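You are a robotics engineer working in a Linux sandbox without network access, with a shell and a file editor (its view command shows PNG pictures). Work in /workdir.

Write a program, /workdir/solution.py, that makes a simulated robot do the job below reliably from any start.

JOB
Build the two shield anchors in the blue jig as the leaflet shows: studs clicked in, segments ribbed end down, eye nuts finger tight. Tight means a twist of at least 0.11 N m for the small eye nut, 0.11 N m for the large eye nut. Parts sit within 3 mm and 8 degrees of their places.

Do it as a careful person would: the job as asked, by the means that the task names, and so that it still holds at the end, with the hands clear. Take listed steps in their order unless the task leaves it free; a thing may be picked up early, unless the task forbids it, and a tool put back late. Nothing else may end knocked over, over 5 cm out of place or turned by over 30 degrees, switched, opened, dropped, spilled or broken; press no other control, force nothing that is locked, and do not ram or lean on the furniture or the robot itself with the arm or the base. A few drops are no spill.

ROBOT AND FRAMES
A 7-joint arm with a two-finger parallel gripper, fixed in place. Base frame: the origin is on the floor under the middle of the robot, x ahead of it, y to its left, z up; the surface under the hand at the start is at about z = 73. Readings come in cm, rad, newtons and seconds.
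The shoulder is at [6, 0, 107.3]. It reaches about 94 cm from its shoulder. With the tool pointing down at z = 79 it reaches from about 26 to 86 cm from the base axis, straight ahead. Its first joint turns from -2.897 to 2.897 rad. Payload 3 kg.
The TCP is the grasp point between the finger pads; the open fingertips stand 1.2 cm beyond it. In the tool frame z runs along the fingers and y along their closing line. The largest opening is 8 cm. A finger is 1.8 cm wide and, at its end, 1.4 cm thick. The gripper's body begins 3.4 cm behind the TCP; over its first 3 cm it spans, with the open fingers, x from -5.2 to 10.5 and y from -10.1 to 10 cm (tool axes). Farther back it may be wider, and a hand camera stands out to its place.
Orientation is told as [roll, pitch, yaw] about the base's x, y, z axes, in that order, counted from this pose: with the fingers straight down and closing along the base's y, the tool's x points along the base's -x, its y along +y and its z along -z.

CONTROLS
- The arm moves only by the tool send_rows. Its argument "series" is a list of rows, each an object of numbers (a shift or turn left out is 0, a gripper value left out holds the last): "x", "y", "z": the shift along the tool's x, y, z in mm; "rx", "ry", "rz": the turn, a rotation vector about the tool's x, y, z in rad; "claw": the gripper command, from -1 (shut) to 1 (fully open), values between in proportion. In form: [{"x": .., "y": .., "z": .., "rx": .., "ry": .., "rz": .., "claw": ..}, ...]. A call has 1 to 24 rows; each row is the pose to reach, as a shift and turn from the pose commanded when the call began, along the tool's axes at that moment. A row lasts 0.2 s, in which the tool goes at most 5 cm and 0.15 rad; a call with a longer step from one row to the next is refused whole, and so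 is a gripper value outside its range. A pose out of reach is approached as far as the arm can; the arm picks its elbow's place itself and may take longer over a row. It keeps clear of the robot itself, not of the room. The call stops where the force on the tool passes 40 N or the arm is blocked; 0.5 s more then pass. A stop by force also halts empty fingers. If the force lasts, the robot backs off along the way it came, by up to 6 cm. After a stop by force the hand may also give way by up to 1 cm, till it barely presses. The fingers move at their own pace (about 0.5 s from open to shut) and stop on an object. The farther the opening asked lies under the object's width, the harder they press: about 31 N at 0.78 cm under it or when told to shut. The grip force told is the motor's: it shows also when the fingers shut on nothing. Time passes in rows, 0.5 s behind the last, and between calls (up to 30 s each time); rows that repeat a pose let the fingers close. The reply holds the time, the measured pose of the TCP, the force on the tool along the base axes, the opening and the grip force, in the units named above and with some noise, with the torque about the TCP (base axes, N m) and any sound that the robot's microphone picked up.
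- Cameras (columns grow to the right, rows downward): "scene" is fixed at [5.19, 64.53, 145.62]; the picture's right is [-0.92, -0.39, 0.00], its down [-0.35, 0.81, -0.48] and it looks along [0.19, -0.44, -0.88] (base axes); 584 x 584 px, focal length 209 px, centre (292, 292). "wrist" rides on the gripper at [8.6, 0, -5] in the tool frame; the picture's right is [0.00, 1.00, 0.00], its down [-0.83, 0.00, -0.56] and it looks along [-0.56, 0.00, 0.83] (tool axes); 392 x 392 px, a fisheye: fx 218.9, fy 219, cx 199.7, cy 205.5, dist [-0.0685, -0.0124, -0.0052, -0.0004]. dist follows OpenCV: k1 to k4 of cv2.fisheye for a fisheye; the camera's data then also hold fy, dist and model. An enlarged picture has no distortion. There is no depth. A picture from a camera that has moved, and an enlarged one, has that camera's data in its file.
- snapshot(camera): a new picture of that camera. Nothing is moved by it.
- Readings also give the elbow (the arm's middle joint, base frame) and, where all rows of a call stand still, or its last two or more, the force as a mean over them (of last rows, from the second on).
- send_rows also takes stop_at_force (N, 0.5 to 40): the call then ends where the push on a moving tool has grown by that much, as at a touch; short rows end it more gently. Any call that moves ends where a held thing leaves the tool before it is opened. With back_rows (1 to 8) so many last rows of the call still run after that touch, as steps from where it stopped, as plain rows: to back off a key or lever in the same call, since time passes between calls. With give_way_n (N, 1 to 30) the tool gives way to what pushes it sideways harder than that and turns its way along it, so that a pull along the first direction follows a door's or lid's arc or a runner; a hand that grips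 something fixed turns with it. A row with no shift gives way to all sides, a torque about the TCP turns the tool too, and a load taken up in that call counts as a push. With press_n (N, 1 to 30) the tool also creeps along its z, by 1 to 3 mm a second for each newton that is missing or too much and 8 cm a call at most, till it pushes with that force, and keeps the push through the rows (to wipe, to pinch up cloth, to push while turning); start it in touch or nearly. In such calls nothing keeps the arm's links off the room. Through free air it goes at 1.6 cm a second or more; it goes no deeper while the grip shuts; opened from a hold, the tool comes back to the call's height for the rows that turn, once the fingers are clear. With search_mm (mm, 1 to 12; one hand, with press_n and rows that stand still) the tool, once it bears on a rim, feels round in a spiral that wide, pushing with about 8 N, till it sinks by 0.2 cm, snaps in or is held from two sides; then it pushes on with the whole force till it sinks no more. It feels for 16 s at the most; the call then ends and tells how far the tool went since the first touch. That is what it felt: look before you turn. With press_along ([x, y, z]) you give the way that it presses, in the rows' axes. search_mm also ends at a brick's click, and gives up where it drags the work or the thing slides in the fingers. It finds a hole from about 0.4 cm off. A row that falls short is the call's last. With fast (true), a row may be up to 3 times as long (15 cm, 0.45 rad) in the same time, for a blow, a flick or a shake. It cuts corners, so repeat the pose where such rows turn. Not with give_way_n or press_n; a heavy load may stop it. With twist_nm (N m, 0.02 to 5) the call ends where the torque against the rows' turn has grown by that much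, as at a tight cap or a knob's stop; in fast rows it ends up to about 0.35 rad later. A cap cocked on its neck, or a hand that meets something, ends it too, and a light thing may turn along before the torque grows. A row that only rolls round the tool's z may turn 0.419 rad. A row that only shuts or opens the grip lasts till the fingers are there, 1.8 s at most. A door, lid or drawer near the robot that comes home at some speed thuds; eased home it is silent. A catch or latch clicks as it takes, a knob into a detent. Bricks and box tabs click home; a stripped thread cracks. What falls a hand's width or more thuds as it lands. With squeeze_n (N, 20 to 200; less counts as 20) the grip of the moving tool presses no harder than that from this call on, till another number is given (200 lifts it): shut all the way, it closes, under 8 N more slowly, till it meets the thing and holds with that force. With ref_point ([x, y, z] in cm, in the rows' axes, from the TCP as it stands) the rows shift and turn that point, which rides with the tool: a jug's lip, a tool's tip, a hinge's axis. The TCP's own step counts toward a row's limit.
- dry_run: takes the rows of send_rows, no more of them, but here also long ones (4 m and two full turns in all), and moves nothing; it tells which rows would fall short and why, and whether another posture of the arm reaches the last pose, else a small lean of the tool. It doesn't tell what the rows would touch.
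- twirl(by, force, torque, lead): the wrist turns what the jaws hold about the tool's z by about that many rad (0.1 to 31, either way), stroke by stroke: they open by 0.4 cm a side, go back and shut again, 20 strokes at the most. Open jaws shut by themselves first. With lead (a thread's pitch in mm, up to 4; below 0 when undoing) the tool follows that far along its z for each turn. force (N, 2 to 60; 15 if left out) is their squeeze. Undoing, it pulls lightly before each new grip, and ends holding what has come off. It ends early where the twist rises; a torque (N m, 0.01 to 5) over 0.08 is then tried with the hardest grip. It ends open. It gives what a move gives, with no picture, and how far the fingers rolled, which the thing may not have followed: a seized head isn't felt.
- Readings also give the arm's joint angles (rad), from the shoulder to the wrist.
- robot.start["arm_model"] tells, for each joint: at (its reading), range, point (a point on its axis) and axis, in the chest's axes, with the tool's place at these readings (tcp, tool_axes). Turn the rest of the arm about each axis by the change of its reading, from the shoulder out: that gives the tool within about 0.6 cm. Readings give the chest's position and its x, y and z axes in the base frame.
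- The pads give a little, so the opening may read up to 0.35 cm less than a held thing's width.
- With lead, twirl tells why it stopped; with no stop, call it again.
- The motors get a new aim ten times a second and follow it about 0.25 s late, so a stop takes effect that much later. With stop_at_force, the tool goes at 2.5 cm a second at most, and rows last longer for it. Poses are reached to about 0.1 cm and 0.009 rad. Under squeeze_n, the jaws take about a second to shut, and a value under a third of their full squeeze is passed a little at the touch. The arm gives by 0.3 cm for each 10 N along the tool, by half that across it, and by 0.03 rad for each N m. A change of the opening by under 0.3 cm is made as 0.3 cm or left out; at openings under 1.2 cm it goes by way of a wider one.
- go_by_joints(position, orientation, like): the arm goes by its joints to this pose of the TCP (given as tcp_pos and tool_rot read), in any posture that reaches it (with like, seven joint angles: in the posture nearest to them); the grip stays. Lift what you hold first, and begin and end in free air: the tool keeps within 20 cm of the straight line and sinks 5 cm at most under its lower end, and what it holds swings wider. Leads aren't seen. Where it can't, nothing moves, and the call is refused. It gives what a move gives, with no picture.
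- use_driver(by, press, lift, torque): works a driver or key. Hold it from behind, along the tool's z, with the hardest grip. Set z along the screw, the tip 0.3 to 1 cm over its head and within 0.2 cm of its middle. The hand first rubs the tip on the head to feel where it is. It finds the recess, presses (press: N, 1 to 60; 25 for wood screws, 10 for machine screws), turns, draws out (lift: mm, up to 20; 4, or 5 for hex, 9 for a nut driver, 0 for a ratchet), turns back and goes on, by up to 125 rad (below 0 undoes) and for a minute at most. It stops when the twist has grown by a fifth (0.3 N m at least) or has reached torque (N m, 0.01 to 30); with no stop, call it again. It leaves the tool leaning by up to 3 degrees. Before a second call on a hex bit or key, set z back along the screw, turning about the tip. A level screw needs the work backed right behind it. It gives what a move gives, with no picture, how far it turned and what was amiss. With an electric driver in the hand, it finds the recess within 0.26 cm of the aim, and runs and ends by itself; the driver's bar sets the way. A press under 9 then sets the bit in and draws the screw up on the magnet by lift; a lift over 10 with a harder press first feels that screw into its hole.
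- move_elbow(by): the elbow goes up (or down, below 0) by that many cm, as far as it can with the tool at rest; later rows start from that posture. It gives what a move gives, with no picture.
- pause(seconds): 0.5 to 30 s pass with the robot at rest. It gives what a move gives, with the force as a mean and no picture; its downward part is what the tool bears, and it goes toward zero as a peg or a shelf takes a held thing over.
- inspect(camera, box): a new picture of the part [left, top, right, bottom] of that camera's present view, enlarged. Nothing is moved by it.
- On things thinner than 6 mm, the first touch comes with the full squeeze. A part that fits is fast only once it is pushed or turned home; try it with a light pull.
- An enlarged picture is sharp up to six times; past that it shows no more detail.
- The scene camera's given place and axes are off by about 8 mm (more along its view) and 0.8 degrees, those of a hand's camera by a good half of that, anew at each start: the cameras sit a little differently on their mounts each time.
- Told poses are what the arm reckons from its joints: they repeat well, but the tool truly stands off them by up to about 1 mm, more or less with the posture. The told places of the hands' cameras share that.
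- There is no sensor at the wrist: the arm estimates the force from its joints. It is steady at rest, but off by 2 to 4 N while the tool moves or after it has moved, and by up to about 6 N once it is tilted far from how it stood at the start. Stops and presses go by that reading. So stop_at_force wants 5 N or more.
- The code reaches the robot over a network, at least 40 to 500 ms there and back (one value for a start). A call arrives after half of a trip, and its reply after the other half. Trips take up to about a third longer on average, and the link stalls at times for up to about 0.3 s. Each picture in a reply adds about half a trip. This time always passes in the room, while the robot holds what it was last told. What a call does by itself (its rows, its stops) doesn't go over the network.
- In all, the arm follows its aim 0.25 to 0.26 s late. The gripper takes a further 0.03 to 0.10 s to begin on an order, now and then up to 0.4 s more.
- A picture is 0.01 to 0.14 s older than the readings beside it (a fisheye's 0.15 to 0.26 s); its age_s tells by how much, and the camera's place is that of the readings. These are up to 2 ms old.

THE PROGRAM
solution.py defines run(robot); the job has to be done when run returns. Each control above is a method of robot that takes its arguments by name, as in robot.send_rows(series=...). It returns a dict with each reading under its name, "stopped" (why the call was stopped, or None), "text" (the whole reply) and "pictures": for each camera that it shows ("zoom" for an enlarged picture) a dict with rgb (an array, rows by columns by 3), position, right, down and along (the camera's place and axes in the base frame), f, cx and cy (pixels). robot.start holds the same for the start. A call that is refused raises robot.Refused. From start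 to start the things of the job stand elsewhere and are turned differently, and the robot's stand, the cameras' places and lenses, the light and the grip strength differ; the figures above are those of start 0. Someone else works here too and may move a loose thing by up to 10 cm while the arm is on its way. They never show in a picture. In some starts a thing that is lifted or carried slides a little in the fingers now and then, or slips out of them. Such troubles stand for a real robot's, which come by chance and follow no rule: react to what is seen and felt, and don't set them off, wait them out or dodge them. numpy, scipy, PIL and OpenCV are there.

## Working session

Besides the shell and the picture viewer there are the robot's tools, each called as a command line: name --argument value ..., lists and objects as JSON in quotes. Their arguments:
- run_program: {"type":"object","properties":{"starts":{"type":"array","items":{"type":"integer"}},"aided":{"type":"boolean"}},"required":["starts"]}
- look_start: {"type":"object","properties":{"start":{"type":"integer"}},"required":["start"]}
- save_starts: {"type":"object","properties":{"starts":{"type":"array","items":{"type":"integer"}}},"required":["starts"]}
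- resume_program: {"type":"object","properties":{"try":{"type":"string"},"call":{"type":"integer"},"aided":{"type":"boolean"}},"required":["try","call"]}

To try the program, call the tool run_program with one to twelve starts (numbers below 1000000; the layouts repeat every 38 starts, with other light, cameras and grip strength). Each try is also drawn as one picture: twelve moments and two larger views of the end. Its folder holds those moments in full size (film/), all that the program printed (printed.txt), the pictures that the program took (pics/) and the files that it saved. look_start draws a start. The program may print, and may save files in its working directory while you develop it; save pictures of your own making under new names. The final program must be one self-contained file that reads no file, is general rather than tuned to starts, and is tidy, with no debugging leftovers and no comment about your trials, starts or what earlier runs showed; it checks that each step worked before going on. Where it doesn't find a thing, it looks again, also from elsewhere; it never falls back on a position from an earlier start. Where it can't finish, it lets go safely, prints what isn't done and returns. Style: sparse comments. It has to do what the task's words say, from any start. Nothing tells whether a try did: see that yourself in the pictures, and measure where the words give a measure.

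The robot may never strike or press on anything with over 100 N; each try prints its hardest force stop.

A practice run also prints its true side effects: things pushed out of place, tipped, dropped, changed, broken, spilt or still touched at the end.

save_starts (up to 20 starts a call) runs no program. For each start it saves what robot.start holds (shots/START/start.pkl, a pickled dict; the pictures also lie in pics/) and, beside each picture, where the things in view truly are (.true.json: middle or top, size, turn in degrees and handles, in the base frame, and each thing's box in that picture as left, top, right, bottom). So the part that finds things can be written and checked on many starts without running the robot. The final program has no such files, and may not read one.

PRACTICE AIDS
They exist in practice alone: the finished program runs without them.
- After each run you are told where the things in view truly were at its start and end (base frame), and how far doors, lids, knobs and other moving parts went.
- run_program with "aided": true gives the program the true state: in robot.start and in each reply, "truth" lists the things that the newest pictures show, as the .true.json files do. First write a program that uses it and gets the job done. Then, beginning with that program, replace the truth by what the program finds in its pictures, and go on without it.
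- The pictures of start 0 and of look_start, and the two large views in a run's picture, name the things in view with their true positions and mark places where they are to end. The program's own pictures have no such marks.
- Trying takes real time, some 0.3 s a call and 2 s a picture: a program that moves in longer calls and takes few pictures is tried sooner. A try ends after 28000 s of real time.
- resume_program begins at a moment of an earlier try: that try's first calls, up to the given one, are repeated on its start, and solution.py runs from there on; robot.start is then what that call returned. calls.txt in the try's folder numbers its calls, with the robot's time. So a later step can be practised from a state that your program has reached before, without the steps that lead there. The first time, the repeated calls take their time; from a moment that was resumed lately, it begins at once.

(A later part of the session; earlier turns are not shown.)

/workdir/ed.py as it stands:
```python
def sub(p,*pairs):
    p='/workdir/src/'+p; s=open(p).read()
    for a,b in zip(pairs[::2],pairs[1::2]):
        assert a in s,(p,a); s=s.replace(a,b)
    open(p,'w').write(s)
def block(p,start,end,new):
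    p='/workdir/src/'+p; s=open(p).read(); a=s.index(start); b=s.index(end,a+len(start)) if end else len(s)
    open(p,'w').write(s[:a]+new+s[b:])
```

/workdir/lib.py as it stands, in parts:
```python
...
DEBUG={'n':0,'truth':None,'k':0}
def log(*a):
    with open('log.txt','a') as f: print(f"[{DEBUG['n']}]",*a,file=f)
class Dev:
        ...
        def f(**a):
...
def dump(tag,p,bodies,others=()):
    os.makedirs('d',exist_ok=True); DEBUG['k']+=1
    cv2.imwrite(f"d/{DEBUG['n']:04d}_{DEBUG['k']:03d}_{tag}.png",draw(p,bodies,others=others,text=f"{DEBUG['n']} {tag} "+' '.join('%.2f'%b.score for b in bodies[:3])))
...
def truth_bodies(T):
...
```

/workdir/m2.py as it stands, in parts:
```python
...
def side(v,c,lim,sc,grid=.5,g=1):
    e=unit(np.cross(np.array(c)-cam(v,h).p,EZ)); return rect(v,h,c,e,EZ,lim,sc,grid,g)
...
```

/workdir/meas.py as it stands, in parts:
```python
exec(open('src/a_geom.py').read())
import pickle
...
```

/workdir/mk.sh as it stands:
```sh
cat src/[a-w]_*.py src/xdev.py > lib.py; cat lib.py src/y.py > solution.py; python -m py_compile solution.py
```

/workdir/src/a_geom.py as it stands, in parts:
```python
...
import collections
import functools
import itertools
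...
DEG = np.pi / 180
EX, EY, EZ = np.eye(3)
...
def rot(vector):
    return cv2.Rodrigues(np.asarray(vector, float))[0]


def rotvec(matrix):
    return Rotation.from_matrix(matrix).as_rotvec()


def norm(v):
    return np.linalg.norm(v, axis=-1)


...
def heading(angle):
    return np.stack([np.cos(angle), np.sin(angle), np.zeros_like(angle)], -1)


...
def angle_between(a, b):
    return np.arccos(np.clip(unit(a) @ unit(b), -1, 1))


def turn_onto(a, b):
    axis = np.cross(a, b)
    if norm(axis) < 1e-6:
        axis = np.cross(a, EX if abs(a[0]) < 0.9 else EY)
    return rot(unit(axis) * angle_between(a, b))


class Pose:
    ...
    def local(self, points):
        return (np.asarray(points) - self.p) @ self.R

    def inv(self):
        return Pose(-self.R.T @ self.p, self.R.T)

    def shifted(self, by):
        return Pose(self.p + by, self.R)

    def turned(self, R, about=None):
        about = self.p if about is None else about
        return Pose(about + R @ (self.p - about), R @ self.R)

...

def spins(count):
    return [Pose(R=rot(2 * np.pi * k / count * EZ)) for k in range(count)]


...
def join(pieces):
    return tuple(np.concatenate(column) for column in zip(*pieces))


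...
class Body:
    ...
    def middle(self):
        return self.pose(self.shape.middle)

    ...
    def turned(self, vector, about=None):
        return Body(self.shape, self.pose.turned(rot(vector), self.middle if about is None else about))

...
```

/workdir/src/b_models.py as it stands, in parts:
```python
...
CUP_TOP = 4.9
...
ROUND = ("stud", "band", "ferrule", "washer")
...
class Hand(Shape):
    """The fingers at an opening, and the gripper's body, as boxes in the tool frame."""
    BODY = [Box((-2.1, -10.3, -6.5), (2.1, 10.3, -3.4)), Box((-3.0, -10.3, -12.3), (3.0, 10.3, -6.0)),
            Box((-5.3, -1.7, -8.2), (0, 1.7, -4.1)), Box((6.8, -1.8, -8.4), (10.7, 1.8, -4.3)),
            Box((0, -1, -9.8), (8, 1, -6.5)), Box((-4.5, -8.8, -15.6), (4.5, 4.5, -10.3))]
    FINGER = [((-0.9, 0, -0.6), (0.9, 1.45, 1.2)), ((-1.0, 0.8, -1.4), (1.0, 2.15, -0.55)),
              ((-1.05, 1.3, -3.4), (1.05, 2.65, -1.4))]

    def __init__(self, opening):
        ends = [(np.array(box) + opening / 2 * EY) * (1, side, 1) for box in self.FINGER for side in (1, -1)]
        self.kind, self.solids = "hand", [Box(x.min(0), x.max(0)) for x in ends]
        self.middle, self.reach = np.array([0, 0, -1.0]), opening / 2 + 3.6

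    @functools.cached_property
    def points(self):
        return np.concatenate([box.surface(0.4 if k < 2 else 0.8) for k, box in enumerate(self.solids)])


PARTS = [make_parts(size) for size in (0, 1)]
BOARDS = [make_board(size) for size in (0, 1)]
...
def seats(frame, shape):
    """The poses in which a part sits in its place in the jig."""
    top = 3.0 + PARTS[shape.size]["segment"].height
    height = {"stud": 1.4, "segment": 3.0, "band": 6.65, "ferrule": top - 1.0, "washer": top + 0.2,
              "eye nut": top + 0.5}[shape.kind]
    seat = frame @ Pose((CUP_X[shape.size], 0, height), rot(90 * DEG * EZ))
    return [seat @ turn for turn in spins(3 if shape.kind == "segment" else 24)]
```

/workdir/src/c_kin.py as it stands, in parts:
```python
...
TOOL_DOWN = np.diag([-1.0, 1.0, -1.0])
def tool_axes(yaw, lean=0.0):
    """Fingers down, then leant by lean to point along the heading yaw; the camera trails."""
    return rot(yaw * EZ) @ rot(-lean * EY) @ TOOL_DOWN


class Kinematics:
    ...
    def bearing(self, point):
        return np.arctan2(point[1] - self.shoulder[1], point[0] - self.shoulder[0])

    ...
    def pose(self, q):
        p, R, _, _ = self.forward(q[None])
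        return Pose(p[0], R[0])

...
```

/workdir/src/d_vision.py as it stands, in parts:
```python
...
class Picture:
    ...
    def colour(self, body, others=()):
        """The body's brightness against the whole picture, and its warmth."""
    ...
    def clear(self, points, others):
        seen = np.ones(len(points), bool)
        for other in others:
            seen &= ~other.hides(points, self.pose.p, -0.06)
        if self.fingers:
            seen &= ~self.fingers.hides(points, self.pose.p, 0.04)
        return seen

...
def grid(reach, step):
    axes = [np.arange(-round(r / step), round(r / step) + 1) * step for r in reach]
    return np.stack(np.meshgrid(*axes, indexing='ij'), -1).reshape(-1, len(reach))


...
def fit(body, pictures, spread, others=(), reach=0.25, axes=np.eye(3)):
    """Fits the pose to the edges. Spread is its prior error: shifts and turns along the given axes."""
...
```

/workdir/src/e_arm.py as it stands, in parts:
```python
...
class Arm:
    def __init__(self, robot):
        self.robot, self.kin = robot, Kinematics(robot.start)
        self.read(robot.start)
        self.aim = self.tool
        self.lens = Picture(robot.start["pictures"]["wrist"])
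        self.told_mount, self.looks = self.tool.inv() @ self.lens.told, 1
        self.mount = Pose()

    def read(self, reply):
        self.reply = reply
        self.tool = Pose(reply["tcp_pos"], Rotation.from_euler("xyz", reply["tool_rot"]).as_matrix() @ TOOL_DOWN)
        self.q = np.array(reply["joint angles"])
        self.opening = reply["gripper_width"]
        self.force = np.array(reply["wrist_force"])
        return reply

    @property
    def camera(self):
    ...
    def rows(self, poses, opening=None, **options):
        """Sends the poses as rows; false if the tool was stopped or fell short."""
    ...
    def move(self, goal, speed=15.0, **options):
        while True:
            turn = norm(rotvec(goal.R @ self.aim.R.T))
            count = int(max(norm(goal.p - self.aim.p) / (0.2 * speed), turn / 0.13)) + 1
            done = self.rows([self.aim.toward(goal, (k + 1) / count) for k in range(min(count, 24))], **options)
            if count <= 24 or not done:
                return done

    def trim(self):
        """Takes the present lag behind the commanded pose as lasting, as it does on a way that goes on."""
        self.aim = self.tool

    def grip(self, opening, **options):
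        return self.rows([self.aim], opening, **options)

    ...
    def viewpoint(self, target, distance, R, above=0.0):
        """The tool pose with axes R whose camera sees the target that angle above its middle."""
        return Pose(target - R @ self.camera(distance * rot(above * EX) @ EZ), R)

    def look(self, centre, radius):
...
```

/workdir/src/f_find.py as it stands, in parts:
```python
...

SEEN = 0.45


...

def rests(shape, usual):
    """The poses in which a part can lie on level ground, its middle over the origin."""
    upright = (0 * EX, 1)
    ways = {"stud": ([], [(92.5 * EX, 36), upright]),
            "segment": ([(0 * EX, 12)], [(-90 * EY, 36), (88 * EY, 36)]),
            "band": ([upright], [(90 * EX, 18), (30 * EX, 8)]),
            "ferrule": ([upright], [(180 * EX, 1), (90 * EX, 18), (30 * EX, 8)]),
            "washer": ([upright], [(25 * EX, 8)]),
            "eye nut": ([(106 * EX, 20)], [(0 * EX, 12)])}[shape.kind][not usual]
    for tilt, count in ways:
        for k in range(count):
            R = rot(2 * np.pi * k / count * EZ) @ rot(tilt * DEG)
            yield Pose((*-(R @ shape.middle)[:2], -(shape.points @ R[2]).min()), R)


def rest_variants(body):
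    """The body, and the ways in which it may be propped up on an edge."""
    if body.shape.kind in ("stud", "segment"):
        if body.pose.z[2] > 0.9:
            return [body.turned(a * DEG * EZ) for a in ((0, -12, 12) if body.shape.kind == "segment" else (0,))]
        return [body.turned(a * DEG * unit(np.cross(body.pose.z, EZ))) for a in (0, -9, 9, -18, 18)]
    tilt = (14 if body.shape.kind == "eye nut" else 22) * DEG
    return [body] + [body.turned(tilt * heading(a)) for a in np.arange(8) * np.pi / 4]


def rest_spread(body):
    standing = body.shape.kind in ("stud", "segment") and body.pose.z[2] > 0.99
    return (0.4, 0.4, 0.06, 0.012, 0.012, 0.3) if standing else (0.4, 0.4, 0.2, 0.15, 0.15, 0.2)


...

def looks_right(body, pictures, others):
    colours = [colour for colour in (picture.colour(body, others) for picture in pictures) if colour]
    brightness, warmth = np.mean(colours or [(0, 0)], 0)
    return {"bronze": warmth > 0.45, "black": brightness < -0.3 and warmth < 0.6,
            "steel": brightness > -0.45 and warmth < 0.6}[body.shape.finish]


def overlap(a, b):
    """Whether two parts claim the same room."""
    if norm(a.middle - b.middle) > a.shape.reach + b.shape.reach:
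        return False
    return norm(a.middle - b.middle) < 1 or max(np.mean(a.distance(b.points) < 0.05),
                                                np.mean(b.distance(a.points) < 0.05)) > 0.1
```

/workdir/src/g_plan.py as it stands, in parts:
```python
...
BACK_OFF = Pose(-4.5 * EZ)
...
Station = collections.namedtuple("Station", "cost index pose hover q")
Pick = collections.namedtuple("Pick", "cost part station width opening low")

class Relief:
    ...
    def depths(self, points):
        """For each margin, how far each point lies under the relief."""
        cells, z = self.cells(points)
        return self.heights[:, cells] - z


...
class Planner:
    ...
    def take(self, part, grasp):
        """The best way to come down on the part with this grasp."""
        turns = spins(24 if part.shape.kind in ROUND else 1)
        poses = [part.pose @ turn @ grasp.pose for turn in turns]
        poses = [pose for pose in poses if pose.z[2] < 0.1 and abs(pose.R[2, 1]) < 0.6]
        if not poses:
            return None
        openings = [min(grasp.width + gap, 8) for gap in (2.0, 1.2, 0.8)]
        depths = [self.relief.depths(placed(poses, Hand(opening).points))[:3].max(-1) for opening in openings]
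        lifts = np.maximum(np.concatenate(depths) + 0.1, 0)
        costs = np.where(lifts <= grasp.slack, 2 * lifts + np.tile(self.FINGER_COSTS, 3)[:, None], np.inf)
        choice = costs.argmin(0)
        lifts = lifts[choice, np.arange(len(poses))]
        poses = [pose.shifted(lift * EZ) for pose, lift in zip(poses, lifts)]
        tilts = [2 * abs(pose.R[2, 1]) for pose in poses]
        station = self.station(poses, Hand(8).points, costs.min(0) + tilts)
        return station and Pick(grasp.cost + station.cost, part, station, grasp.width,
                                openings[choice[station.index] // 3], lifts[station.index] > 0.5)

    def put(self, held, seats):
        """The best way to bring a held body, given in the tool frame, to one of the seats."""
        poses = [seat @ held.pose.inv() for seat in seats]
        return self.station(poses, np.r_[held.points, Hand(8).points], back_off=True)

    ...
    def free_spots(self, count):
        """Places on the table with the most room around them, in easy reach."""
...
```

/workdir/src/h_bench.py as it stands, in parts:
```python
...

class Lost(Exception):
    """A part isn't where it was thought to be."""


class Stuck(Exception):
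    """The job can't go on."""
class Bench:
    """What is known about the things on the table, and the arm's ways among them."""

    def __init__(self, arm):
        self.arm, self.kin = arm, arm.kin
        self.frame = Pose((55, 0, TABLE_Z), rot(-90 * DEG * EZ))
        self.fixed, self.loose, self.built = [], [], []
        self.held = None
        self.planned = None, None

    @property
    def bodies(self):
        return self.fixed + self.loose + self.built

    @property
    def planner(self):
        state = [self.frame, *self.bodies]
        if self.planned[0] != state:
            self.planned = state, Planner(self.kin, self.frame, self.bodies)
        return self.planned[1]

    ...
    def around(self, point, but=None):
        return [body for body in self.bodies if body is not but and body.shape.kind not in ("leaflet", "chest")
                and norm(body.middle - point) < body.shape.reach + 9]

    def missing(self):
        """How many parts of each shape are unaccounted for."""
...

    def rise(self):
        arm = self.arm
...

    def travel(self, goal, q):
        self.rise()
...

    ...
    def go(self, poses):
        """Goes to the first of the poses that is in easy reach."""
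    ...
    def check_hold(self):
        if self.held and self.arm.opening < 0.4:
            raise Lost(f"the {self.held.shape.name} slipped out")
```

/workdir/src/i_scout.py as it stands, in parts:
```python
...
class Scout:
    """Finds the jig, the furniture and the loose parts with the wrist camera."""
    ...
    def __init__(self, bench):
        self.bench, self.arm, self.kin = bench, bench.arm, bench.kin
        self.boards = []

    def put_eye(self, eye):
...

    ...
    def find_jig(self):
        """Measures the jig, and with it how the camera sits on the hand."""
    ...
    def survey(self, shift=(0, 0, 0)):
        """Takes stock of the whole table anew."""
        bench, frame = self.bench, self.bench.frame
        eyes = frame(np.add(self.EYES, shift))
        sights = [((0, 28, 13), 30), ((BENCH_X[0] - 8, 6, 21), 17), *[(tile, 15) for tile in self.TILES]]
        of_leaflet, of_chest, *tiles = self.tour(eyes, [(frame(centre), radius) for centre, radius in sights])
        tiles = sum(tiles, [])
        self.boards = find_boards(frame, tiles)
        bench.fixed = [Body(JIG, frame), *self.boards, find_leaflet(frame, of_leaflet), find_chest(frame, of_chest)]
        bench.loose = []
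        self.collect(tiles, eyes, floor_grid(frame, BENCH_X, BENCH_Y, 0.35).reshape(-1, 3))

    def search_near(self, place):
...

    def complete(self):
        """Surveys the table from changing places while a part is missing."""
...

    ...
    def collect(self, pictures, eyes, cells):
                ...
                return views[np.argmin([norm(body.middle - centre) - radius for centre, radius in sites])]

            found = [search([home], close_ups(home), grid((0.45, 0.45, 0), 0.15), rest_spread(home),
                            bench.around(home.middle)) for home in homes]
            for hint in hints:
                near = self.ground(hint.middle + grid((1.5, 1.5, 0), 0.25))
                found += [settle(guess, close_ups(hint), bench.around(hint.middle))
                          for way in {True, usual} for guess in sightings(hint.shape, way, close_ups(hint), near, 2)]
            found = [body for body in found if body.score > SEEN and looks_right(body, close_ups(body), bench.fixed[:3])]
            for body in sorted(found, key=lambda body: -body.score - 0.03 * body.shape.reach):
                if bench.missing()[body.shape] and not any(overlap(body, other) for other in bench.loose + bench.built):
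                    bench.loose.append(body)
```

```bash
cd /workdir && cat > src/j_job.py <<'E'


# ---------------------------------------------------------------- handling parts

class Handler:
    """Picks loose parts up, carries them and lets them go."""

    def __init__(self, bench):
        self.bench, self.arm = bench, bench.arm

    def review(self, part, pictures):
        """Looks at a loose part once more and notes its pose."""
        bench = self.bench
        pictures.append(self.arm.look(part.middle, part.shape.reach + 0.7))
        others, spread = bench.around(part.middle, part), rest_spread(part)
        bench.loose.remove(part)
        seen = search([part], pictures[-1:], grid((0.6, 0.6, 0), 0.12), spread, others)
        if seen.score < STILL_THERE:
            raise Lost(f"the {part.shape.name} has moved", part.middle)
        both = fit(seen, pictures, spread, others)
        bench.loose.append(levelled(both if both.score > seen.score - 0.12 else seen))
        return bench.loose[-1]

    def pick(self, plan):
        """False if the part proves to lie otherwise than the plan took it to."""
        arm, bench, part = self.arm, self.bench, plan.part
        grasp, goal, pictures = part.pose.inv() @ plan.station.pose, plan.station.pose, []
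        bench.travel(plan.station.hover, plan.station.q)
        arm.grip(8)
        for stage in range(3):
            if stage == 1:
                arm.move(goal.shifted(max(4, part.points[:, 2].max() + 2.2 - goal.p[2]) * EZ), 10)
            elif stage == 2:
                arm.grip(plan.opening)
                if arm.move(goal.shifted(2 * EZ), stop_at_force=10):
                    arm.trim()
                    arm.move(goal.shifted(-0.25 * plan.low * EZ), stop_at_force=7)
            part = self.review(part, pictures)
            goal = part.pose @ grasp
            goal.p[2] = max(goal.p[2], plan.floor)
            if not near(goal, plan.station.pose, 0.6, 0.2):
                return False
        if arm.tool.p[2] > goal.p[2] + 0.4:
            return False
        if not near(goal, arm.tool, 0.2, 0.07) and not plan.low:
            arm.trim()
            arm.move(goal, stop_at_force=7)
        arm.grip(0, squeeze_n=plan.squeeze)
        if abs(arm.opening - plan.width + 0.05) > 0.4:
            arm.grip(plan.opening)
            bench.loose.remove(part)
            raise Lost(f"the grip on the {part.shape.name} failed", part.middle)
        bench.loose.remove(part)
        bench.held = centred(Body(part.shape, arm.tool.inv() @ part.pose))
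        arm.move(arm.aim.shifted(3 * EZ), 4)
        bench.rise()
        self.check_held()
        return True

    def check_held(self):
        """Measures how the held part sits in the fingers."""
        arm, bench = self.arm, self.bench
        bench.check_hold()
        shape = bench.held.shape
        picture = arm.look(arm.tool(bench.held.middle), shape.reach + 0.6)
        tool = picture.fingers.pose
        guess = Body(shape, tool @ bench.held.pose)
        others = bench.around(guess.middle)
        steady = fit(guess, [picture], (0.05, 0.05, 0.03, 0.012, 0.015, 0.02), others, 0.2, tool.R)
        swung = [guess.turned(a * DEG * tool.R[:, 1], tool(0.5 * EZ)) for a in range(-32, 33, 4)]
        slid = search(swung, [picture], grid((1.2, 0, 1.2), 0.12) @ tool.R.T, (0.3, 0.05, 0.3, 0.02, 0.1, 0.03),
                      others, tool.R)
        seen = slid if slid.score > steady.score + 0.05 else steady
        if seen.score > STILL_THERE:
            bench.held = Body(shape, tool.inv() @ seen.pose, seen.score)

    def carry(self, targets):
        """Carries the held part to above one of the target poses, and returns that one."""
        bench = self.bench
        for _ in range(3):
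            station = bench.planner.put(bench.held, targets)
            if station:
                bench.travel(station.hover, station.q)
                self.check_held()
                if near(self.tool_for(targets[station.index]), station.pose, 1.0, 0.15):
                    return targets[station.index]
        raise Lost(f"the {bench.held.shape.name} has turned in the fingers", self.arm.tool.p)

    def tool_for(self, target, height=0.0):
        return target.shifted(height * EZ) @ self.bench.held.pose.inv()

    def height_over(self, target):
        self.bench.check_hold()
        return self.arm.tool(self.bench.held.pose.p)[2] - target.p[2]

    def bring(self, target, height):
        """Brings the held part down through free air to exactly that height over the target."""
        self.arm.move(self.tool_for(target, height + 1.4), 8)
        self.check_held()
        self.arm.trim()
        self.arm.move(self.tool_for(target, height), 4)

    def lower(self, target, height=-0.3, force=8):
        """Lowers the held part until it bears on something, and tells its height over the target."""
        self.bench.check_hold()
        self.arm.trim()
        self.arm.move(self.tool_for(target, height), stop_at_force=force)
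        return self.height_over(target)

    def press(self, target, force, **options):
        arm = self.arm
        arm.rows([arm.aim] * 5, press_n=force, press_along=(-arm.aim.R[2]).tolist(), **options)
        return self.height_over(target)

    def let_go(self):
        """Opens the fingers, draws them clear, and returns the part as it was left."""
        arm, bench = self.arm, self.bench
        part, bench.held = Body(bench.held.shape, arm.tool @ bench.held.pose), None
        arm.grip(arm.opening + (0.7 if part.shape.kind == "segment" else 1.6))
        arm.move(arm.aim @ BACK_OFF, 6)
        bench.rise()
        return part

    def parking(self, shape):
        return [pose.shifted(spot) for spot in self.bench.planner.free_spots(2) for pose in lay_downs(shape)]

    def set_down(self, targets):
        target = self.carry(targets)
        self.bring(target, 0.8)
        self.lower(target, force=6)
        part = self.let_go()
        self.bench.loose.append(Body(part.shape, target))


# ---------------------------------------------------------------- building the anchors

class Builder(Handler):
    TRIES = 12
    TWIST = 0.3
    WRIST_END = 1.2

    def __init__(self, bench):
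        super().__init__(bench)
        self.scout = Scout(bench)
        self.tight = []

    def build(self):
        self.scout.find_jig()
        self.scout.complete()
        for kind in PARTS[0]:
            self.make_room()
            for parts in PARTS:
                for _ in range(3 if kind == "segment" else 1):
                    self.mount(parts[kind])
                if kind == "eye nut":
                    self.tighten(self.bench.built[-1])

    def top_of(self, size, kind):
        shape = PARTS[size][kind]
        return seats(self.bench.frame, shape)[0].p[2] + shape.height

    def free_seats(self, shape):
        taken = [body.middle for body in self.bench.built if body.shape is shape]
        return [seat for seat in seats(self.bench.frame, shape)
                if all(norm(seat(shape.middle) - middle) > 1 for middle in taken)]

    def targets(self, shape):
        """The poses at which the hand leaves a part."""
        free = self.free_seats(shape)
        z = {"band": self.top_of(shape.size, "segment") - 1.6,
             "eye nut": self.top_of(shape.size, "stud") - 0.7}.get(shape.kind, free[0].p[2])
        return [Pose((*seat.p[:2], z), seat.R) for seat in free]

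    def make_room(self):
        """Moves aside the parts that the anchors would come to hem in."""
        bench = self.bench
        anchors = [Body(parts[kind], seats(bench.frame, parts[kind])[0]) for parts in PARTS for kind in ("stud", "washer")]
        for _ in range(self.TRIES):
            hemmed = [part for part in bench.loose if part.shape.kind != "stud" and norm(part.middle - bench.frame.p) < 22
                      and not Planner(bench.kin, bench.frame, [*bench.fixed, *anchors, part]).plan(part, self.targets(part.shape))]
            try:
                if not self.shift(hemmed):
                    return
            except Lost as loss:
                self.recover(loss)

    def shift(self, parts):
        """Tries to move one of the parts to a free place; false if none of them can be gripped."""
        plans = [self.bench.planner.plan(part, self.parking(part.shape), False) for part in parts]
        plan = min(filter(None, plans), key=lambda plan: plan.cost, default=None)
        if plan:
            targets = self.parking(plan.part.shape)
            if self.pick(plan):
                self.set_down(targets)
        return bool(plan)

    def mount(self, shape):
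        bench = self.bench
        for _ in range(self.TRIES):
            if not any(part.shape is shape for part in bench.loose):
                self.scout.complete()
            parts = [part for part in bench.loose if part.shape is shape]
            if not parts:
                raise Stuck(f"a {shape.name} wasn't found")
            plans = [bench.planner.plan(part, self.targets(shape)) for part in parts]
            plan = min(filter(None, plans), key=lambda plan: plan.cost, default=None)
            try:
                if not plan and not self.shift(parts):
                    raise Stuck(f"the {shape.name} can't be gripped where it lies")
                if plan and self.pick(plan):
                    target = self.carry(self.targets(shape))
                    self.insert(shape, target)
                    if self.confirm(self.let_go()):
                        return
                    raise Lost(f"the {shape.name} isn't in its place", target.p)
            except Lost as loss:
                self.recover(loss)
        raise Stuck(f"the {shape.name} couldn't be fitted")

    def recover(self, loss):
        arm, bench = self.arm, self.bench
        message, place = loss.args
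        print(message)
        if bench.held and arm.opening > EMPTY:
            try:
                return self.set_down(self.parking(bench.held.shape))
            except Lost as error:
                if arm.opening > EMPTY:
                    raise Stuck(message) from error
                place = arm.tool.p
        bench.held = None
        bench.rise()
        arm.grip(8)
        self.scout.search_near(place)

    def insert(self, shape, target):
        arm = self.arm
        cup, tip = self.bench.frame.p[2] + CUP_TOP - target.p[2], self.top_of(shape.size, "stud") - target.p[2]
        if shape.kind == "stud":
            self.bring(target, cup + 0.3)
            arm.sounds.clear()
            if self.lower(target) > 0.7:
                self.press(target, 10, search_mm=4)
            for _ in range(2):
                if not arm.heard("snap"):
                    self.press(target, 30)
            done = arm.heard("snap")
        elif shape.kind == "segment":
            self.bring(target.shifted(0.7 * target.R[:, 0]), cup + 1.2)
            arm.move(self.tool_for(target, cup + 0.4), 3)
            done = self.lower(target) < cup - 0.3 or self.press(target, 8, search_mm=3) < cup - 0.3
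        elif shape.kind == "band":
            self.bring(target, tip + 0.2)
            self.lower(target, 1.9)
            done = self.press(target, 10, search_mm=5) < 0.6
        else:
            self.bring(target, tip + 0.3)
            done = self.lower(target) < 0.4 or self.press(target, 8, search_mm=4) < 0.4
        if not done:
            raise Lost(f"the {shape.name} didn't go on", target.p)

    def observe(self, part):
        """A picture of a part in the jig, from its outer side if it is a segment."""
        arm = self.arm
        view = -part.pose.R[:, 0] if part.shape.kind == "segment" else heading(self.bench.kin.bearing(part.middle))
        yaw = np.arctan2(view[1], view[0])
        self.bench.go([arm.viewpoint(part.middle, 22, tool_axes(yaw + turn * DEG, lean * DEG))
                       for lean in (8, -5) for turn in (0, -25, 25, -50, 50)])
        arm.grip(8)
        return arm.look(part.middle, part.shape.reach + 2)

    def confirm(self, part):
        """Checks by eye that the part sits in its place."""
        bench, shape = self.bench, part.shape
        seat = min(self.free_seats(shape), key=lambda seat: norm(rotvec(seat.R @ part.pose.R.T)))
        home = Body(shape, seat.shifted(0.9 * EZ * (shape.kind == "eye nut")))
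        turns = np.arange(0, 180, 8) if shape.kind == "eye nut" else [0]
        seen = search([home.turned(a * DEG * EZ) for a in turns], [self.observe(home)], grid((0.2, 0.2, 1.5), 0.1),
                      (0.06, 0.06, 0.3, 0.04, 0.04, 0.1), bench.around(home.middle))
        placed = seen.score > STILL_THERE and norm(seen.middle - home.middle) < 0.55
        if placed:
            bench.built.append(seen)
        return placed

    def roll(self, angle, feed=0.0, step=0.4, **options):
        count = int(abs(angle) / step) + 1
        parts = np.arange(1, count + 1) / count
        return self.arm.rows([self.arm.aim @ Pose(part * feed * EZ, rot(part * angle * EZ)) for part in parts], **options)

    def see_nut(self, nut):
        picture = self.arm.look(nut.middle, nut.shape.reach + 0.5)
        guesses = [nut.turned(a * DEG * EZ) for a in range(0, 180, 6)]
        seen = search(guesses, [picture], grid((0.1, 0.1, 0.8), 0.1), (0.04, 0.04, 0.3, 0.01, 0.01, 0.2))
        if seen.score < STILL_THERE:
            raise Stuck(f"the {nut.shape.name} isn't on its stud")
        yaw = np.arctan2(seen.pose.R[1, 0], seen.pose.R[0, 0])
        return Body(nut.shape, Pose((*nut.pose.p[:2], seen.pose.p[2]), rot(yaw * EZ)), seen.score)

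    def tighten(self, nut):
        """Screws the nut down half a turn at a time, until it has withstood the twist twice running."""
        arm, bench, shape = self.arm, self.bench, nut.shape
        seat = seats(bench.frame, shape)[0]
        nut = Body(shape, Pose((*seat.p[:2], nut.pose.p[2]), seat.R))
        grasp = Pose(6.1 * shape.unit * EZ, TOOL_DOWN)
        start = Pose(nut.pose(grasp.p), tool_axes(bench.kin.bearing(seat.p)))
        bench.go([start.shifted(5 * EZ)])
        arm.move(start.shifted(1.2 * EZ), 6, opening=8)
        arm.trim()
        arm.move(start, 4)
        stops = 0
        for _ in range(24):
            nut = self.see_nut(nut)
            lag = rotvec(arm.tool.R.T @ (nut.pose @ grasp).R)[2]
            stroke = (self.WRIST_END - arm.q[6] - lag - 1) % np.pi + 1
            self.roll(self.WRIST_END - stroke - arm.q[6])
            arm.grip(0, squeeze_n=20)
            gripped, before = abs(arm.opening - 1.6 * shape.unit) < 0.4, arm.q[6]
            if stops:
                self.roll(1.0, step=0.1, twist_nm=self.TWIST)
            elif gripped:
                self.roll(stroke, shape.pitch * stroke / (2 * np.pi), twist_nm=self.TWIST)
            stopped = "torque" in (arm.reply["stopped"] or "")
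            stops = stops + 1 if stopped and (not stops or arm.q[6] - before < 0.6) else 0
            arm.grip(8)
            if stops == 2:
                break
        seated = self.see_nut(nut).pose.p[2] < seat.p[2] + 0.3
        arm.move(arm.aim.shifted(8 * EZ))
        if stops < 2 or not seated:
            raise Stuck(f"the {shape.name} couldn't be screwed home")
        self.tight.append(shape)

    def withdraw(self):
        """Puts down whatever is still held and raises the hand."""
        with contextlib.suppress(Lost, Stuck, self.arm.robot.Refused):
            if self.bench.held:
                self.set_down(self.parking(self.bench.held.shape))
            self.bench.rise()
            self.scout.put_eye(self.bench.frame((0, -12, 42)))

    def undone(self):
        names = [shape.name for shape in self.bench.missing().elements()] + [part.shape.name for part in self.bench.loose]
        return [f"{name} not fitted" for name in names] + [f"{parts['eye nut'].name} not tight" for parts in PARTS
                                                           if parts["eye nut"] not in self.tight]


def run(robot):
    builder = Builder(Bench(Arm(robot)))
    try:
        builder.build()
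    except (Stuck, robot.Refused) as error:
        print(f"Stopped: {error}.")
    builder.withdraw()
    print("Not done: " + "; ".join(builder.undone()) if builder.undone() else "Both anchors are built and tight.")
E
python - <<'E'
import sys; sys.path.insert(0,'/workdir')
from ed import *
sub('a_geom.py','import functools','import contextlib\nimport functools','def spins(','''def near(a, b, shift, turn):
    return norm(a.p - b.p) < shift and norm(rotvec(a.R @ b.R.T)) < turn


def spins(''')
sub('b_models.py','unit=r)','unit=r, pitch=r / 4)')
sub('h_bench.py','''self.arm.opening < 0.4:
            raise Lost(f"the {self.held.shape.name} slipped out")''','''self.arm.opening < EMPTY:
            raise Lost(f"the {self.held.shape.name} slipped out", self.arm.tool.p)''','class Lost(Exception):\n    """A part isn\'t where it was thought to be."""','EMPTY = 0.4\n\n\nclass Lost(Exception):\n    """A part isn\'t as it should be; carries a message and the place to look at."""')
sub('e_arm.py','''        self.read(robot.start)
''','''        self.sounds = []
        self.read(robot.start)
''','''        return reply

''','''        self.sounds += [line for line in reply["text"].splitlines() if line.startswith("heard")]
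        return reply

    def heard(self, sound):
        return any(sound in line for line in self.sounds)

''')
sub('d_vision.py','''    @functools.cached_property
    def tones(''','''    @property
    @functools.lru_cache(24)
    def tones(''','''    @functools.cached_property
    def gradient(''','''    @property
    @functools.lru_cache(1)
    def gradient(''')
sub('f_find.py','SEEN = 0.45\n','SEEN, STILL_THERE = 0.5, 0.38\n','def rest_variants(','''def lay_downs(shape):
    """The poses in which a part is put down; a ferrule is turned over by way of its side."""
    tilts = {"stud": [92.5 * EY, -92.5 * EY], "segment": [0 * EY, -90 * EY, 88 * EY], "eye nut": [106 * EX, -106 * EX],
             "ferrule": [0 * EY, 103 * EY, -103 * EY]}.get(shape.kind, [0 * EY])
    return [resting(shape, turn.R @ rot(tilt * DEG)) for tilt in tilts for turn in spins(12)]


def levelled(body):
    """A body that is nearly upright is taken to be quite so."""
    R = turn_onto(body.pose.z, EZ) if body.pose.z[2] > np.cos(5 * DEG) else np.eye(3)
    return Body(body.shape, body.pose.turned(R, body.middle), body.score)


def centred(held):
    """A body in the tool frame as the closing fingers square it up."""
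    R = held.pose.R
    if held.shape.kind in ROUND:
        R = R @ rot(np.arctan2(-R[1, 0], R[1, 1]) * EZ)
    if held.shape.kind == "eye nut" and abs(R[1, 0]) > 0.7:
        R = turn_onto(R[:, 2], R[:, 2] * (1, 0, 1)) @ R
    else:
        across = R[:, np.abs(R[1]).argmax()]
        R = turn_onto(across, across * EY) @ R
    return Body(held.shape, Pose(held.middle * (1, 0, 1) - R @ held.shape.middle, R))


def rest_variants(''','''        for k in range(count):
            R = rot(2 * np.pi * k / count * EZ) @ rot(tilt * DEG)
            yield Pose((*-(R @ shape.middle)[:2], -(shape.points @ R[2]).min()), R)
''','''        for turn in spins(count):
            yield resting(shape, turn.R @ rot(tilt * DEG))
''','def rests(','''def resting(shape, R):
    return Pose((*-(R @ shape.middle)[:2], -(shape.points @ R[2]).min()), R)


def rests(''')
block('f_find.py','def looks_right','def overlap','''def looks_right(body, pictures, others, table_warmth):
    colours = [colour for colour in (picture.colour(body, others) for picture in pictures) if colour]
    brightness, warmth = np.mean(colours or [(0, 0)], 0) - (0, table_warmth)
    return {"bronze": warmth > 0.1, "black": brightness < -0.3 and warmth < 0.3,
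            "steel": brightness > -0.45 and warmth < 0.3}[body.shape.finish]


''')
sub('i_scout.py','self.boards = []','self.boards, self.warmth = [], 0.0','        self.boards = find_boards','        self.warmth = np.median([np.median(tile.tones[..., 1:].sum(-1)) for tile in tiles])\n        self.boards = find_boards','bench.fixed[:3])]','bench.fixed[:3], self.warmth)]')
sub('g_plan.py','"cost part station width opening low"','"cost part station width opening squeeze floor low"',
'''        lifts = np.maximum(np.concatenate(depths) + 0.1, 0)
''','''        depths = np.concatenate(depths) + 0.1
        lifts = np.maximum(depths, 0)
''','''        lifts = lifts[choice, np.arange(len(poses))]
        poses = [pose.shifted(lift * EZ) for pose, lift in zip(poses, lifts)]
''','''        depths = depths[choice, np.arange(len(poses))]
        poses = [pose.shifted(max(depth, 0) * EZ) for pose, depth in zip(poses, depths)]
''')
block('g_plan.py','        return station and Pick(','    def put(','''        if not station:
            return None
        depth = depths[station.index]
        squeeze = 20 if part.shape.kind == "segment" and part.pose.z[2] > 0.9 else 200
        return Pick(grasp.cost + station.cost, part, station, grasp.width, openings[choice[station.index] // 3],
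                    squeeze, station.pose.p[2] + min(depth, 0), depth > 0.5)

''')
E
cat > src/y.py <<'E'
def pack(bs): return [(b.shape.kind,getattr(b.shape,'size',BOARDS.index(b.shape) if b.shape in BOARDS else None),b.pose.p,b.pose.R,b.score) for b in bs]
def hook(cls,name):
    def deco(f):
        old=getattr(cls,name); setattr(cls,name,lambda *a,**k:f(old,*a,**k))
    return deco
def vs(b):
    T=[t for t in truth_bodies(DEBUG['truth'] or []) if t.shape is b.shape]
    if not T: return ''
    t=min(T,key=lambda t:norm(t.middle-b.middle)); return f"err{(b.middle-t.middle).round(2)} tilt {angle_between(b.pose.z,EZ)/DEG:.0f}/{angle_between(t.pose.z,EZ)/DEG:.0f}"
@hook(Arm,'look')
def _(old,self,c,r):
    p=old(self,c,r); DEBUG.setdefault('looks',[]).append(dict(n=DEBUG['n'],c=c,r=r,w=self.opening)); p.n=DEBUG['n']; DEBUG['pic']=p; return p
_lr=looks_right
def looks_right(body,pictures,others,w):
    ok=_lr(body,pictures,others,w); c=[c for c in (p.colour(body,others) for p in pictures) if c]; s=''
    if DEBUG['T']:
        tr=min(DEBUG['T'],key=lambda t:norm(t.middle-body.middle)); d=norm(tr.middle-body.middle); s=('TRUE' if tr.shape is body.shape and d<.4 else 'false '+tr.shape.name)+' %.2f'%d
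    with open('cands.txt','a') as f: print([p.n for p in pictures],body.shape.name,'%.2f'%body.score,(np.mean(c,0)-[0,w]).round(2) if c else '',ok,s,body.middle.round(1),file=f)
    return ok
_search=search
def search(*a,**k):
    DEBUG['found']=_search(*a,**k); return DEBUG['found']
@hook(Scout,'collect')
def _(old,self,*a):
    b=self.bench; m=b.missing(); old(self,*a); a=self.arm
    log('collect: missing',[k.name for k in b.missing()],'cpu',round(time.process_time()),[(x.shape.name,round(float(x.score),2),x.middle.round(1).tolist(),round(angle_between(x.pose.z,EZ)/DEG)) for x in b.loose if m[x.shape]] if len(m)<4 else '')
    pickle.dump(dict(truth=a.robot.start.get('truth'),fixed=pack(b.fixed),loose=pack(b.loose),built=pack(b.built),mount=(a.mount.p,a.mount.R),tm=(a.told_mount.p,a.told_mount.R),looks=DEBUG['looks']),open(f"survey_{DEBUG['n']:04d}.pkl",'wb'))
@hook(Handler,'review')
def _(old,self,part,pictures):
    try: b=old(self,part,pictures); log('  review %.2f %.2f'%(DEBUG['found'].score,b.score),(b.middle-part.middle).round(2),vs(b)); dump('rev',pictures[-1],[b]); return b
    except Lost: log('  review LOST %.2f'%DEBUG['found'].score,vs(part)); dump('lost',pictures[-1],[DEBUG['found']]); raise
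@hook(Handler,'pick')
def _(old,self,plan):
    log('pick',plan.part.shape.name,self.bench.frame.local(plan.part.middle).round(1),'cost %.1f open %.1f low %d lean %.0f'%(plan.cost,plan.opening,plan.low,angle_between(plan.station.pose.z,-EZ)/DEG)); r=old(self,plan)
    if not r: log('  REPLAN')
    return r
@hook(Handler,'check_held')
def _(old,self):
    h=self.bench.held; old(self); g=self.bench.held; b=Body(g.shape,DEBUG['pic'].fingers.pose@g.pose,g.score)
    log('  held w%.2f %.2f (wide %.2f)'%(self.arm.opening,g.score*(g is not h),DEBUG['found'].score),(g.middle-h.middle).round(2),(rotvec(g.pose.R@h.pose.R.T)/DEG).round(),vs(b)); dump('held',DEBUG['pic'],[b])
for nm in('lower','press'):
    @hook(Handler,nm)
    def _(old,self,*a,**k):
        h=old(self,*a,**k); log('  '+old.__name__,'%.2f'%h,self.arm.force.round(),(self.arm.reply['stopped'] or '')[:50],self.arm.sounds[-1:]); return h
@hook(Builder,'confirm')
def _(old,self,part):
    r=old(self,part); b=DEBUG['found']; log('  confirm',r,'%.2f'%b.score,self.bench.frame.local(b.pose.p).round(2),vs(b)); dump('conf',DEBUG['pic'],[b],self.bench.around(b.middle)); return r
@hook(Builder,'see_nut')
def _(old,self,nut):
    try: return old(self,nut)
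    finally: b=DEBUG['found']; log('  nut %.2f'%b.score,self.bench.frame.local(b.pose.p).round(2),vs(b)); dump('nut',DEBUG['pic'],[b])
@hook(Builder,'roll')
def _(old,self,*a,**k):
    q=self.arm.q[6]; r=old(self,*a,**k)
    if 'twist_nm' in k: log('  roll %.2f of %.2f'%(self.arm.q[6]-q,a[0]),'w',self.arm.opening,'M',self.arm.reply['moment'][2],self.arm.force.round(),(self.arm.reply['stopped'] or '')[:50])
    return r
@hook(Builder,'recover')
def _(old,self,loss): log('RECOVER',loss.args[0]); return old(self,loss)
@hook(Handler,'set_down')
def _(old,self,t): log('  SETDOWN'); return old(self,t)
_run=run
def run(robot):
    import resource
    t0=time.time(); robot=Dev(robot); DEBUG['T']=truth_bodies(robot.start.get('truth') or []); _run(robot)
    print('real',round(time.time()-t0),'cpu',round(time.process_time()),'MB',resource.getrusage(0).ru_maxrss//1024)
E
./mk.sh
```

```text
(no output)
```

run_program --starts '[4,7]' --aided true

```text
start 4: the program ran to its end; ended at 554 s after 401 calls; force stops 0; side effects: none; picture: runs/022_start4/film.png
truly, at the start (base frame, cm): small shield segment middle [23.2, 64.9, 77.6], turned -43.0 degrees; small shield segment middle [26.8, 61.5, 77.6], turned -43.0 degrees; small shield segment middle [30.4, 58.1, 77.6], turned -43.0 degrees; small spring band middle [35.8, 67.7, 73.5], turned -144.0 degrees; small shield ferrule middle [47.0, 56.4, 73.6], turned 36.0 degrees; small shield washer middle [28.9, 48.4, 74.8], turned -43.0 degrees; large shield segment middle [40.4, 37.3, 77.3], turned 152.0 degrees; large shield segment middle [54.0, 7.4, 77.3], turned -144.0 degrees; large shield segment middle [86.1, 24.6, 77.3], turned -27.0 degrees; large spring band middle [63.0, 41.1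, 73.5], turned -167.0 degrees; large shield ferrule middle [43.8, 24.8, 73.6], turned 164.0 degrees; large shield washer middle [71.8, 13.1, 74.8], turned -45.0 degrees; small cone stud middle [34.7, 53.9, 79.3], turned -43.0 degrees; small eye nut middle [25.2, 37.2, 74.7], turned -24.0 degrees; large cone stud middle [77.8, 18.4, 80.1], turned -45.0 degrees; large eye nut middle [59.8, 17.4, 75.4], turned 62.0 degrees
truly, at the end (base frame, cm): small shield segment middle [46.0, 46.0, 79.7], turned -45.0 degrees; small shield segment middle [45.5, 44.3, 79.7], turned -164.0 degrees; small shield segment middle [44.3, 45.5, 79.7], turned 75.0 degrees; small spring band middle [35.8, 67.7, 73.5], turned -144.0 degrees; small shield ferrule middle [47.0, 56.4, 73.6], turned 36.0 degrees; small shield washer middle [28.9, 48.4, 74.8], turned -43.0 degrees; large shield segment middle [54.8, 34.7, 80.3], turned -164.0 degrees; large shield segment middle [54.0, 7.4, 77.3], turned -144.0 degrees; large shield segment middle [55.4, 37.0, 80.3], turned -47.0 degrees; large spring band middle [63.0, 41.1, 73.5], turned -167.0 degrees; large shield ferrule middle [43.8, 24.8, 73.6], turned 164.0 degrees; large shield washer middle [71.8, 13.1, 74.8], turned -45.0 degrees; small cone stud middle [45.3, 45.3, 79.8], turned -39.0 degrees; small eye nut middle [25.2, 37.2, 74.7], turned -24.0 degrees; large cone stud middle [54.4, 36.1, 80.6], turned -19.0 degrees; large eye nut middle [59.8, 17.4, 75.4], turned 62.0 degrees
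the small eye nut has moved
the large segment has moved
Stopped: the large segment can't be gripped where it lies.
Not done: small eye nut not fitted; large washer not fitted; large ferrule not fitted; large eye nut not fitted; small band not fitted; small washer not fitted; large band not fitted; small ferrule not fitted; large segment not fitted; small eye nut not tight; large eye nut not tight
real 504 cpu 141 MB 411

start 7: the program ran to its end; ended at 590 s after 388 calls; force stops 0; side effects: none; picture: runs/022_start7/film.png
truly, at the start (base frame, cm): small shield segment middle [27.5, 65.9, 77.6], turned -41.0 degrees; small shield segment middle [31.3, 62.7, 77.6], turned -41.0 degrees; small shield segment middle [35.1, 59.4, 77.6], turned -41.0 degrees; small spring band middle [25.9, 29.9, 73.5], turned 104.0 degrees; small shield ferrule middle [39.4, 34.2, 73.6], turned 54.0 degrees; small shield washer middle [34.0, 49.7, 74.8], turned -41.0 degrees; large shield segment middle [61.3, 43.1, 77.3], turned -170.0 degrees; large shield segment middle [64.9, 5.3, 78.2], turned 9.0 degrees; large shield segment middle [83.8, 2.2, 73.6], turned -21.0 degrees; large spring band middle [77.5, 22.9, 73.5], turned 61.0 degrees; large shield ferrule middle [46.8, 21.4, 73.6], turned -6.0 degrees; large shield washer middle [71.8, 6.0, 74.8], turned -45.0 degrees; small cone stud middle [39.6, 55.4, 79.3], turned -41.0 degrees; small eye nut middle [36.8, 26.6, 74.2], turned 86.0 degrees; large cone stud middle [77.8, 11.3, 80.1], turned -45.0 degrees; large eye nut middle [61.8, -6.8, 74.5], turned 11.0 degrees
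truly, at the end (base frame, cm): small shield segment middle [45.6, 37.0, 79.7], turned -165.0 degrees; small shield segment middle [44.1, 38.5, 79.7], turned 77.0 degrees; small spring band middle [25.9, 29.9, 73.5], turned 104.0 degrees; small shield ferrule middle [39.4, 34.2, 73.6], turned 54.0 degrees; small shield washer middle [34.0, 49.7, 74.8], turned -41.0 degrees; large shield segment middle [54.8, 27.6, 80.3], turned -165.0 degrees; large shield segment middle [55.5, 30.0, 80.3], turned -45.0 degrees; large shield segment middle [62.7, 39.4, 73.6], turned -158.0 degrees; large spring band middle [77.5, 22.9, 73.5], turned 61.0 degrees; large shield ferrule middle [46.8, 21.4, 73.6], turned -6.0 degrees; large shield washer middle [71.8, 6.0, 74.8], turned -45.0 degrees; small cone stud middle [45.2, 38.2, 79.8], turned -61.0 degrees; small eye nut middle [36.8, 26.6, 74.2], turned 86.0 degrees; large cone stud middle [54.4, 29.0, 80.6], turned -21.0 degrees; large eye nut middle [61.8, -6.8, 74.5], turned 11.0 degrees; shield anchor leaflet middle [69.9, 54.1, 86.3], turned -47.0 degrees
the large segment slipped out
Stopped: the large segment can't be gripped where it lies.
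Not done: small eye nut not fitted; large ferrule not fitted; small ferrule not fitted; large band not fitted; small washer not fitted; small band not fitted; large washer not fitted; large eye nut not fitted; large segment not fitted; small eye nut not tight; large eye nut not tight
real 515 cpu 131 MB 421
```

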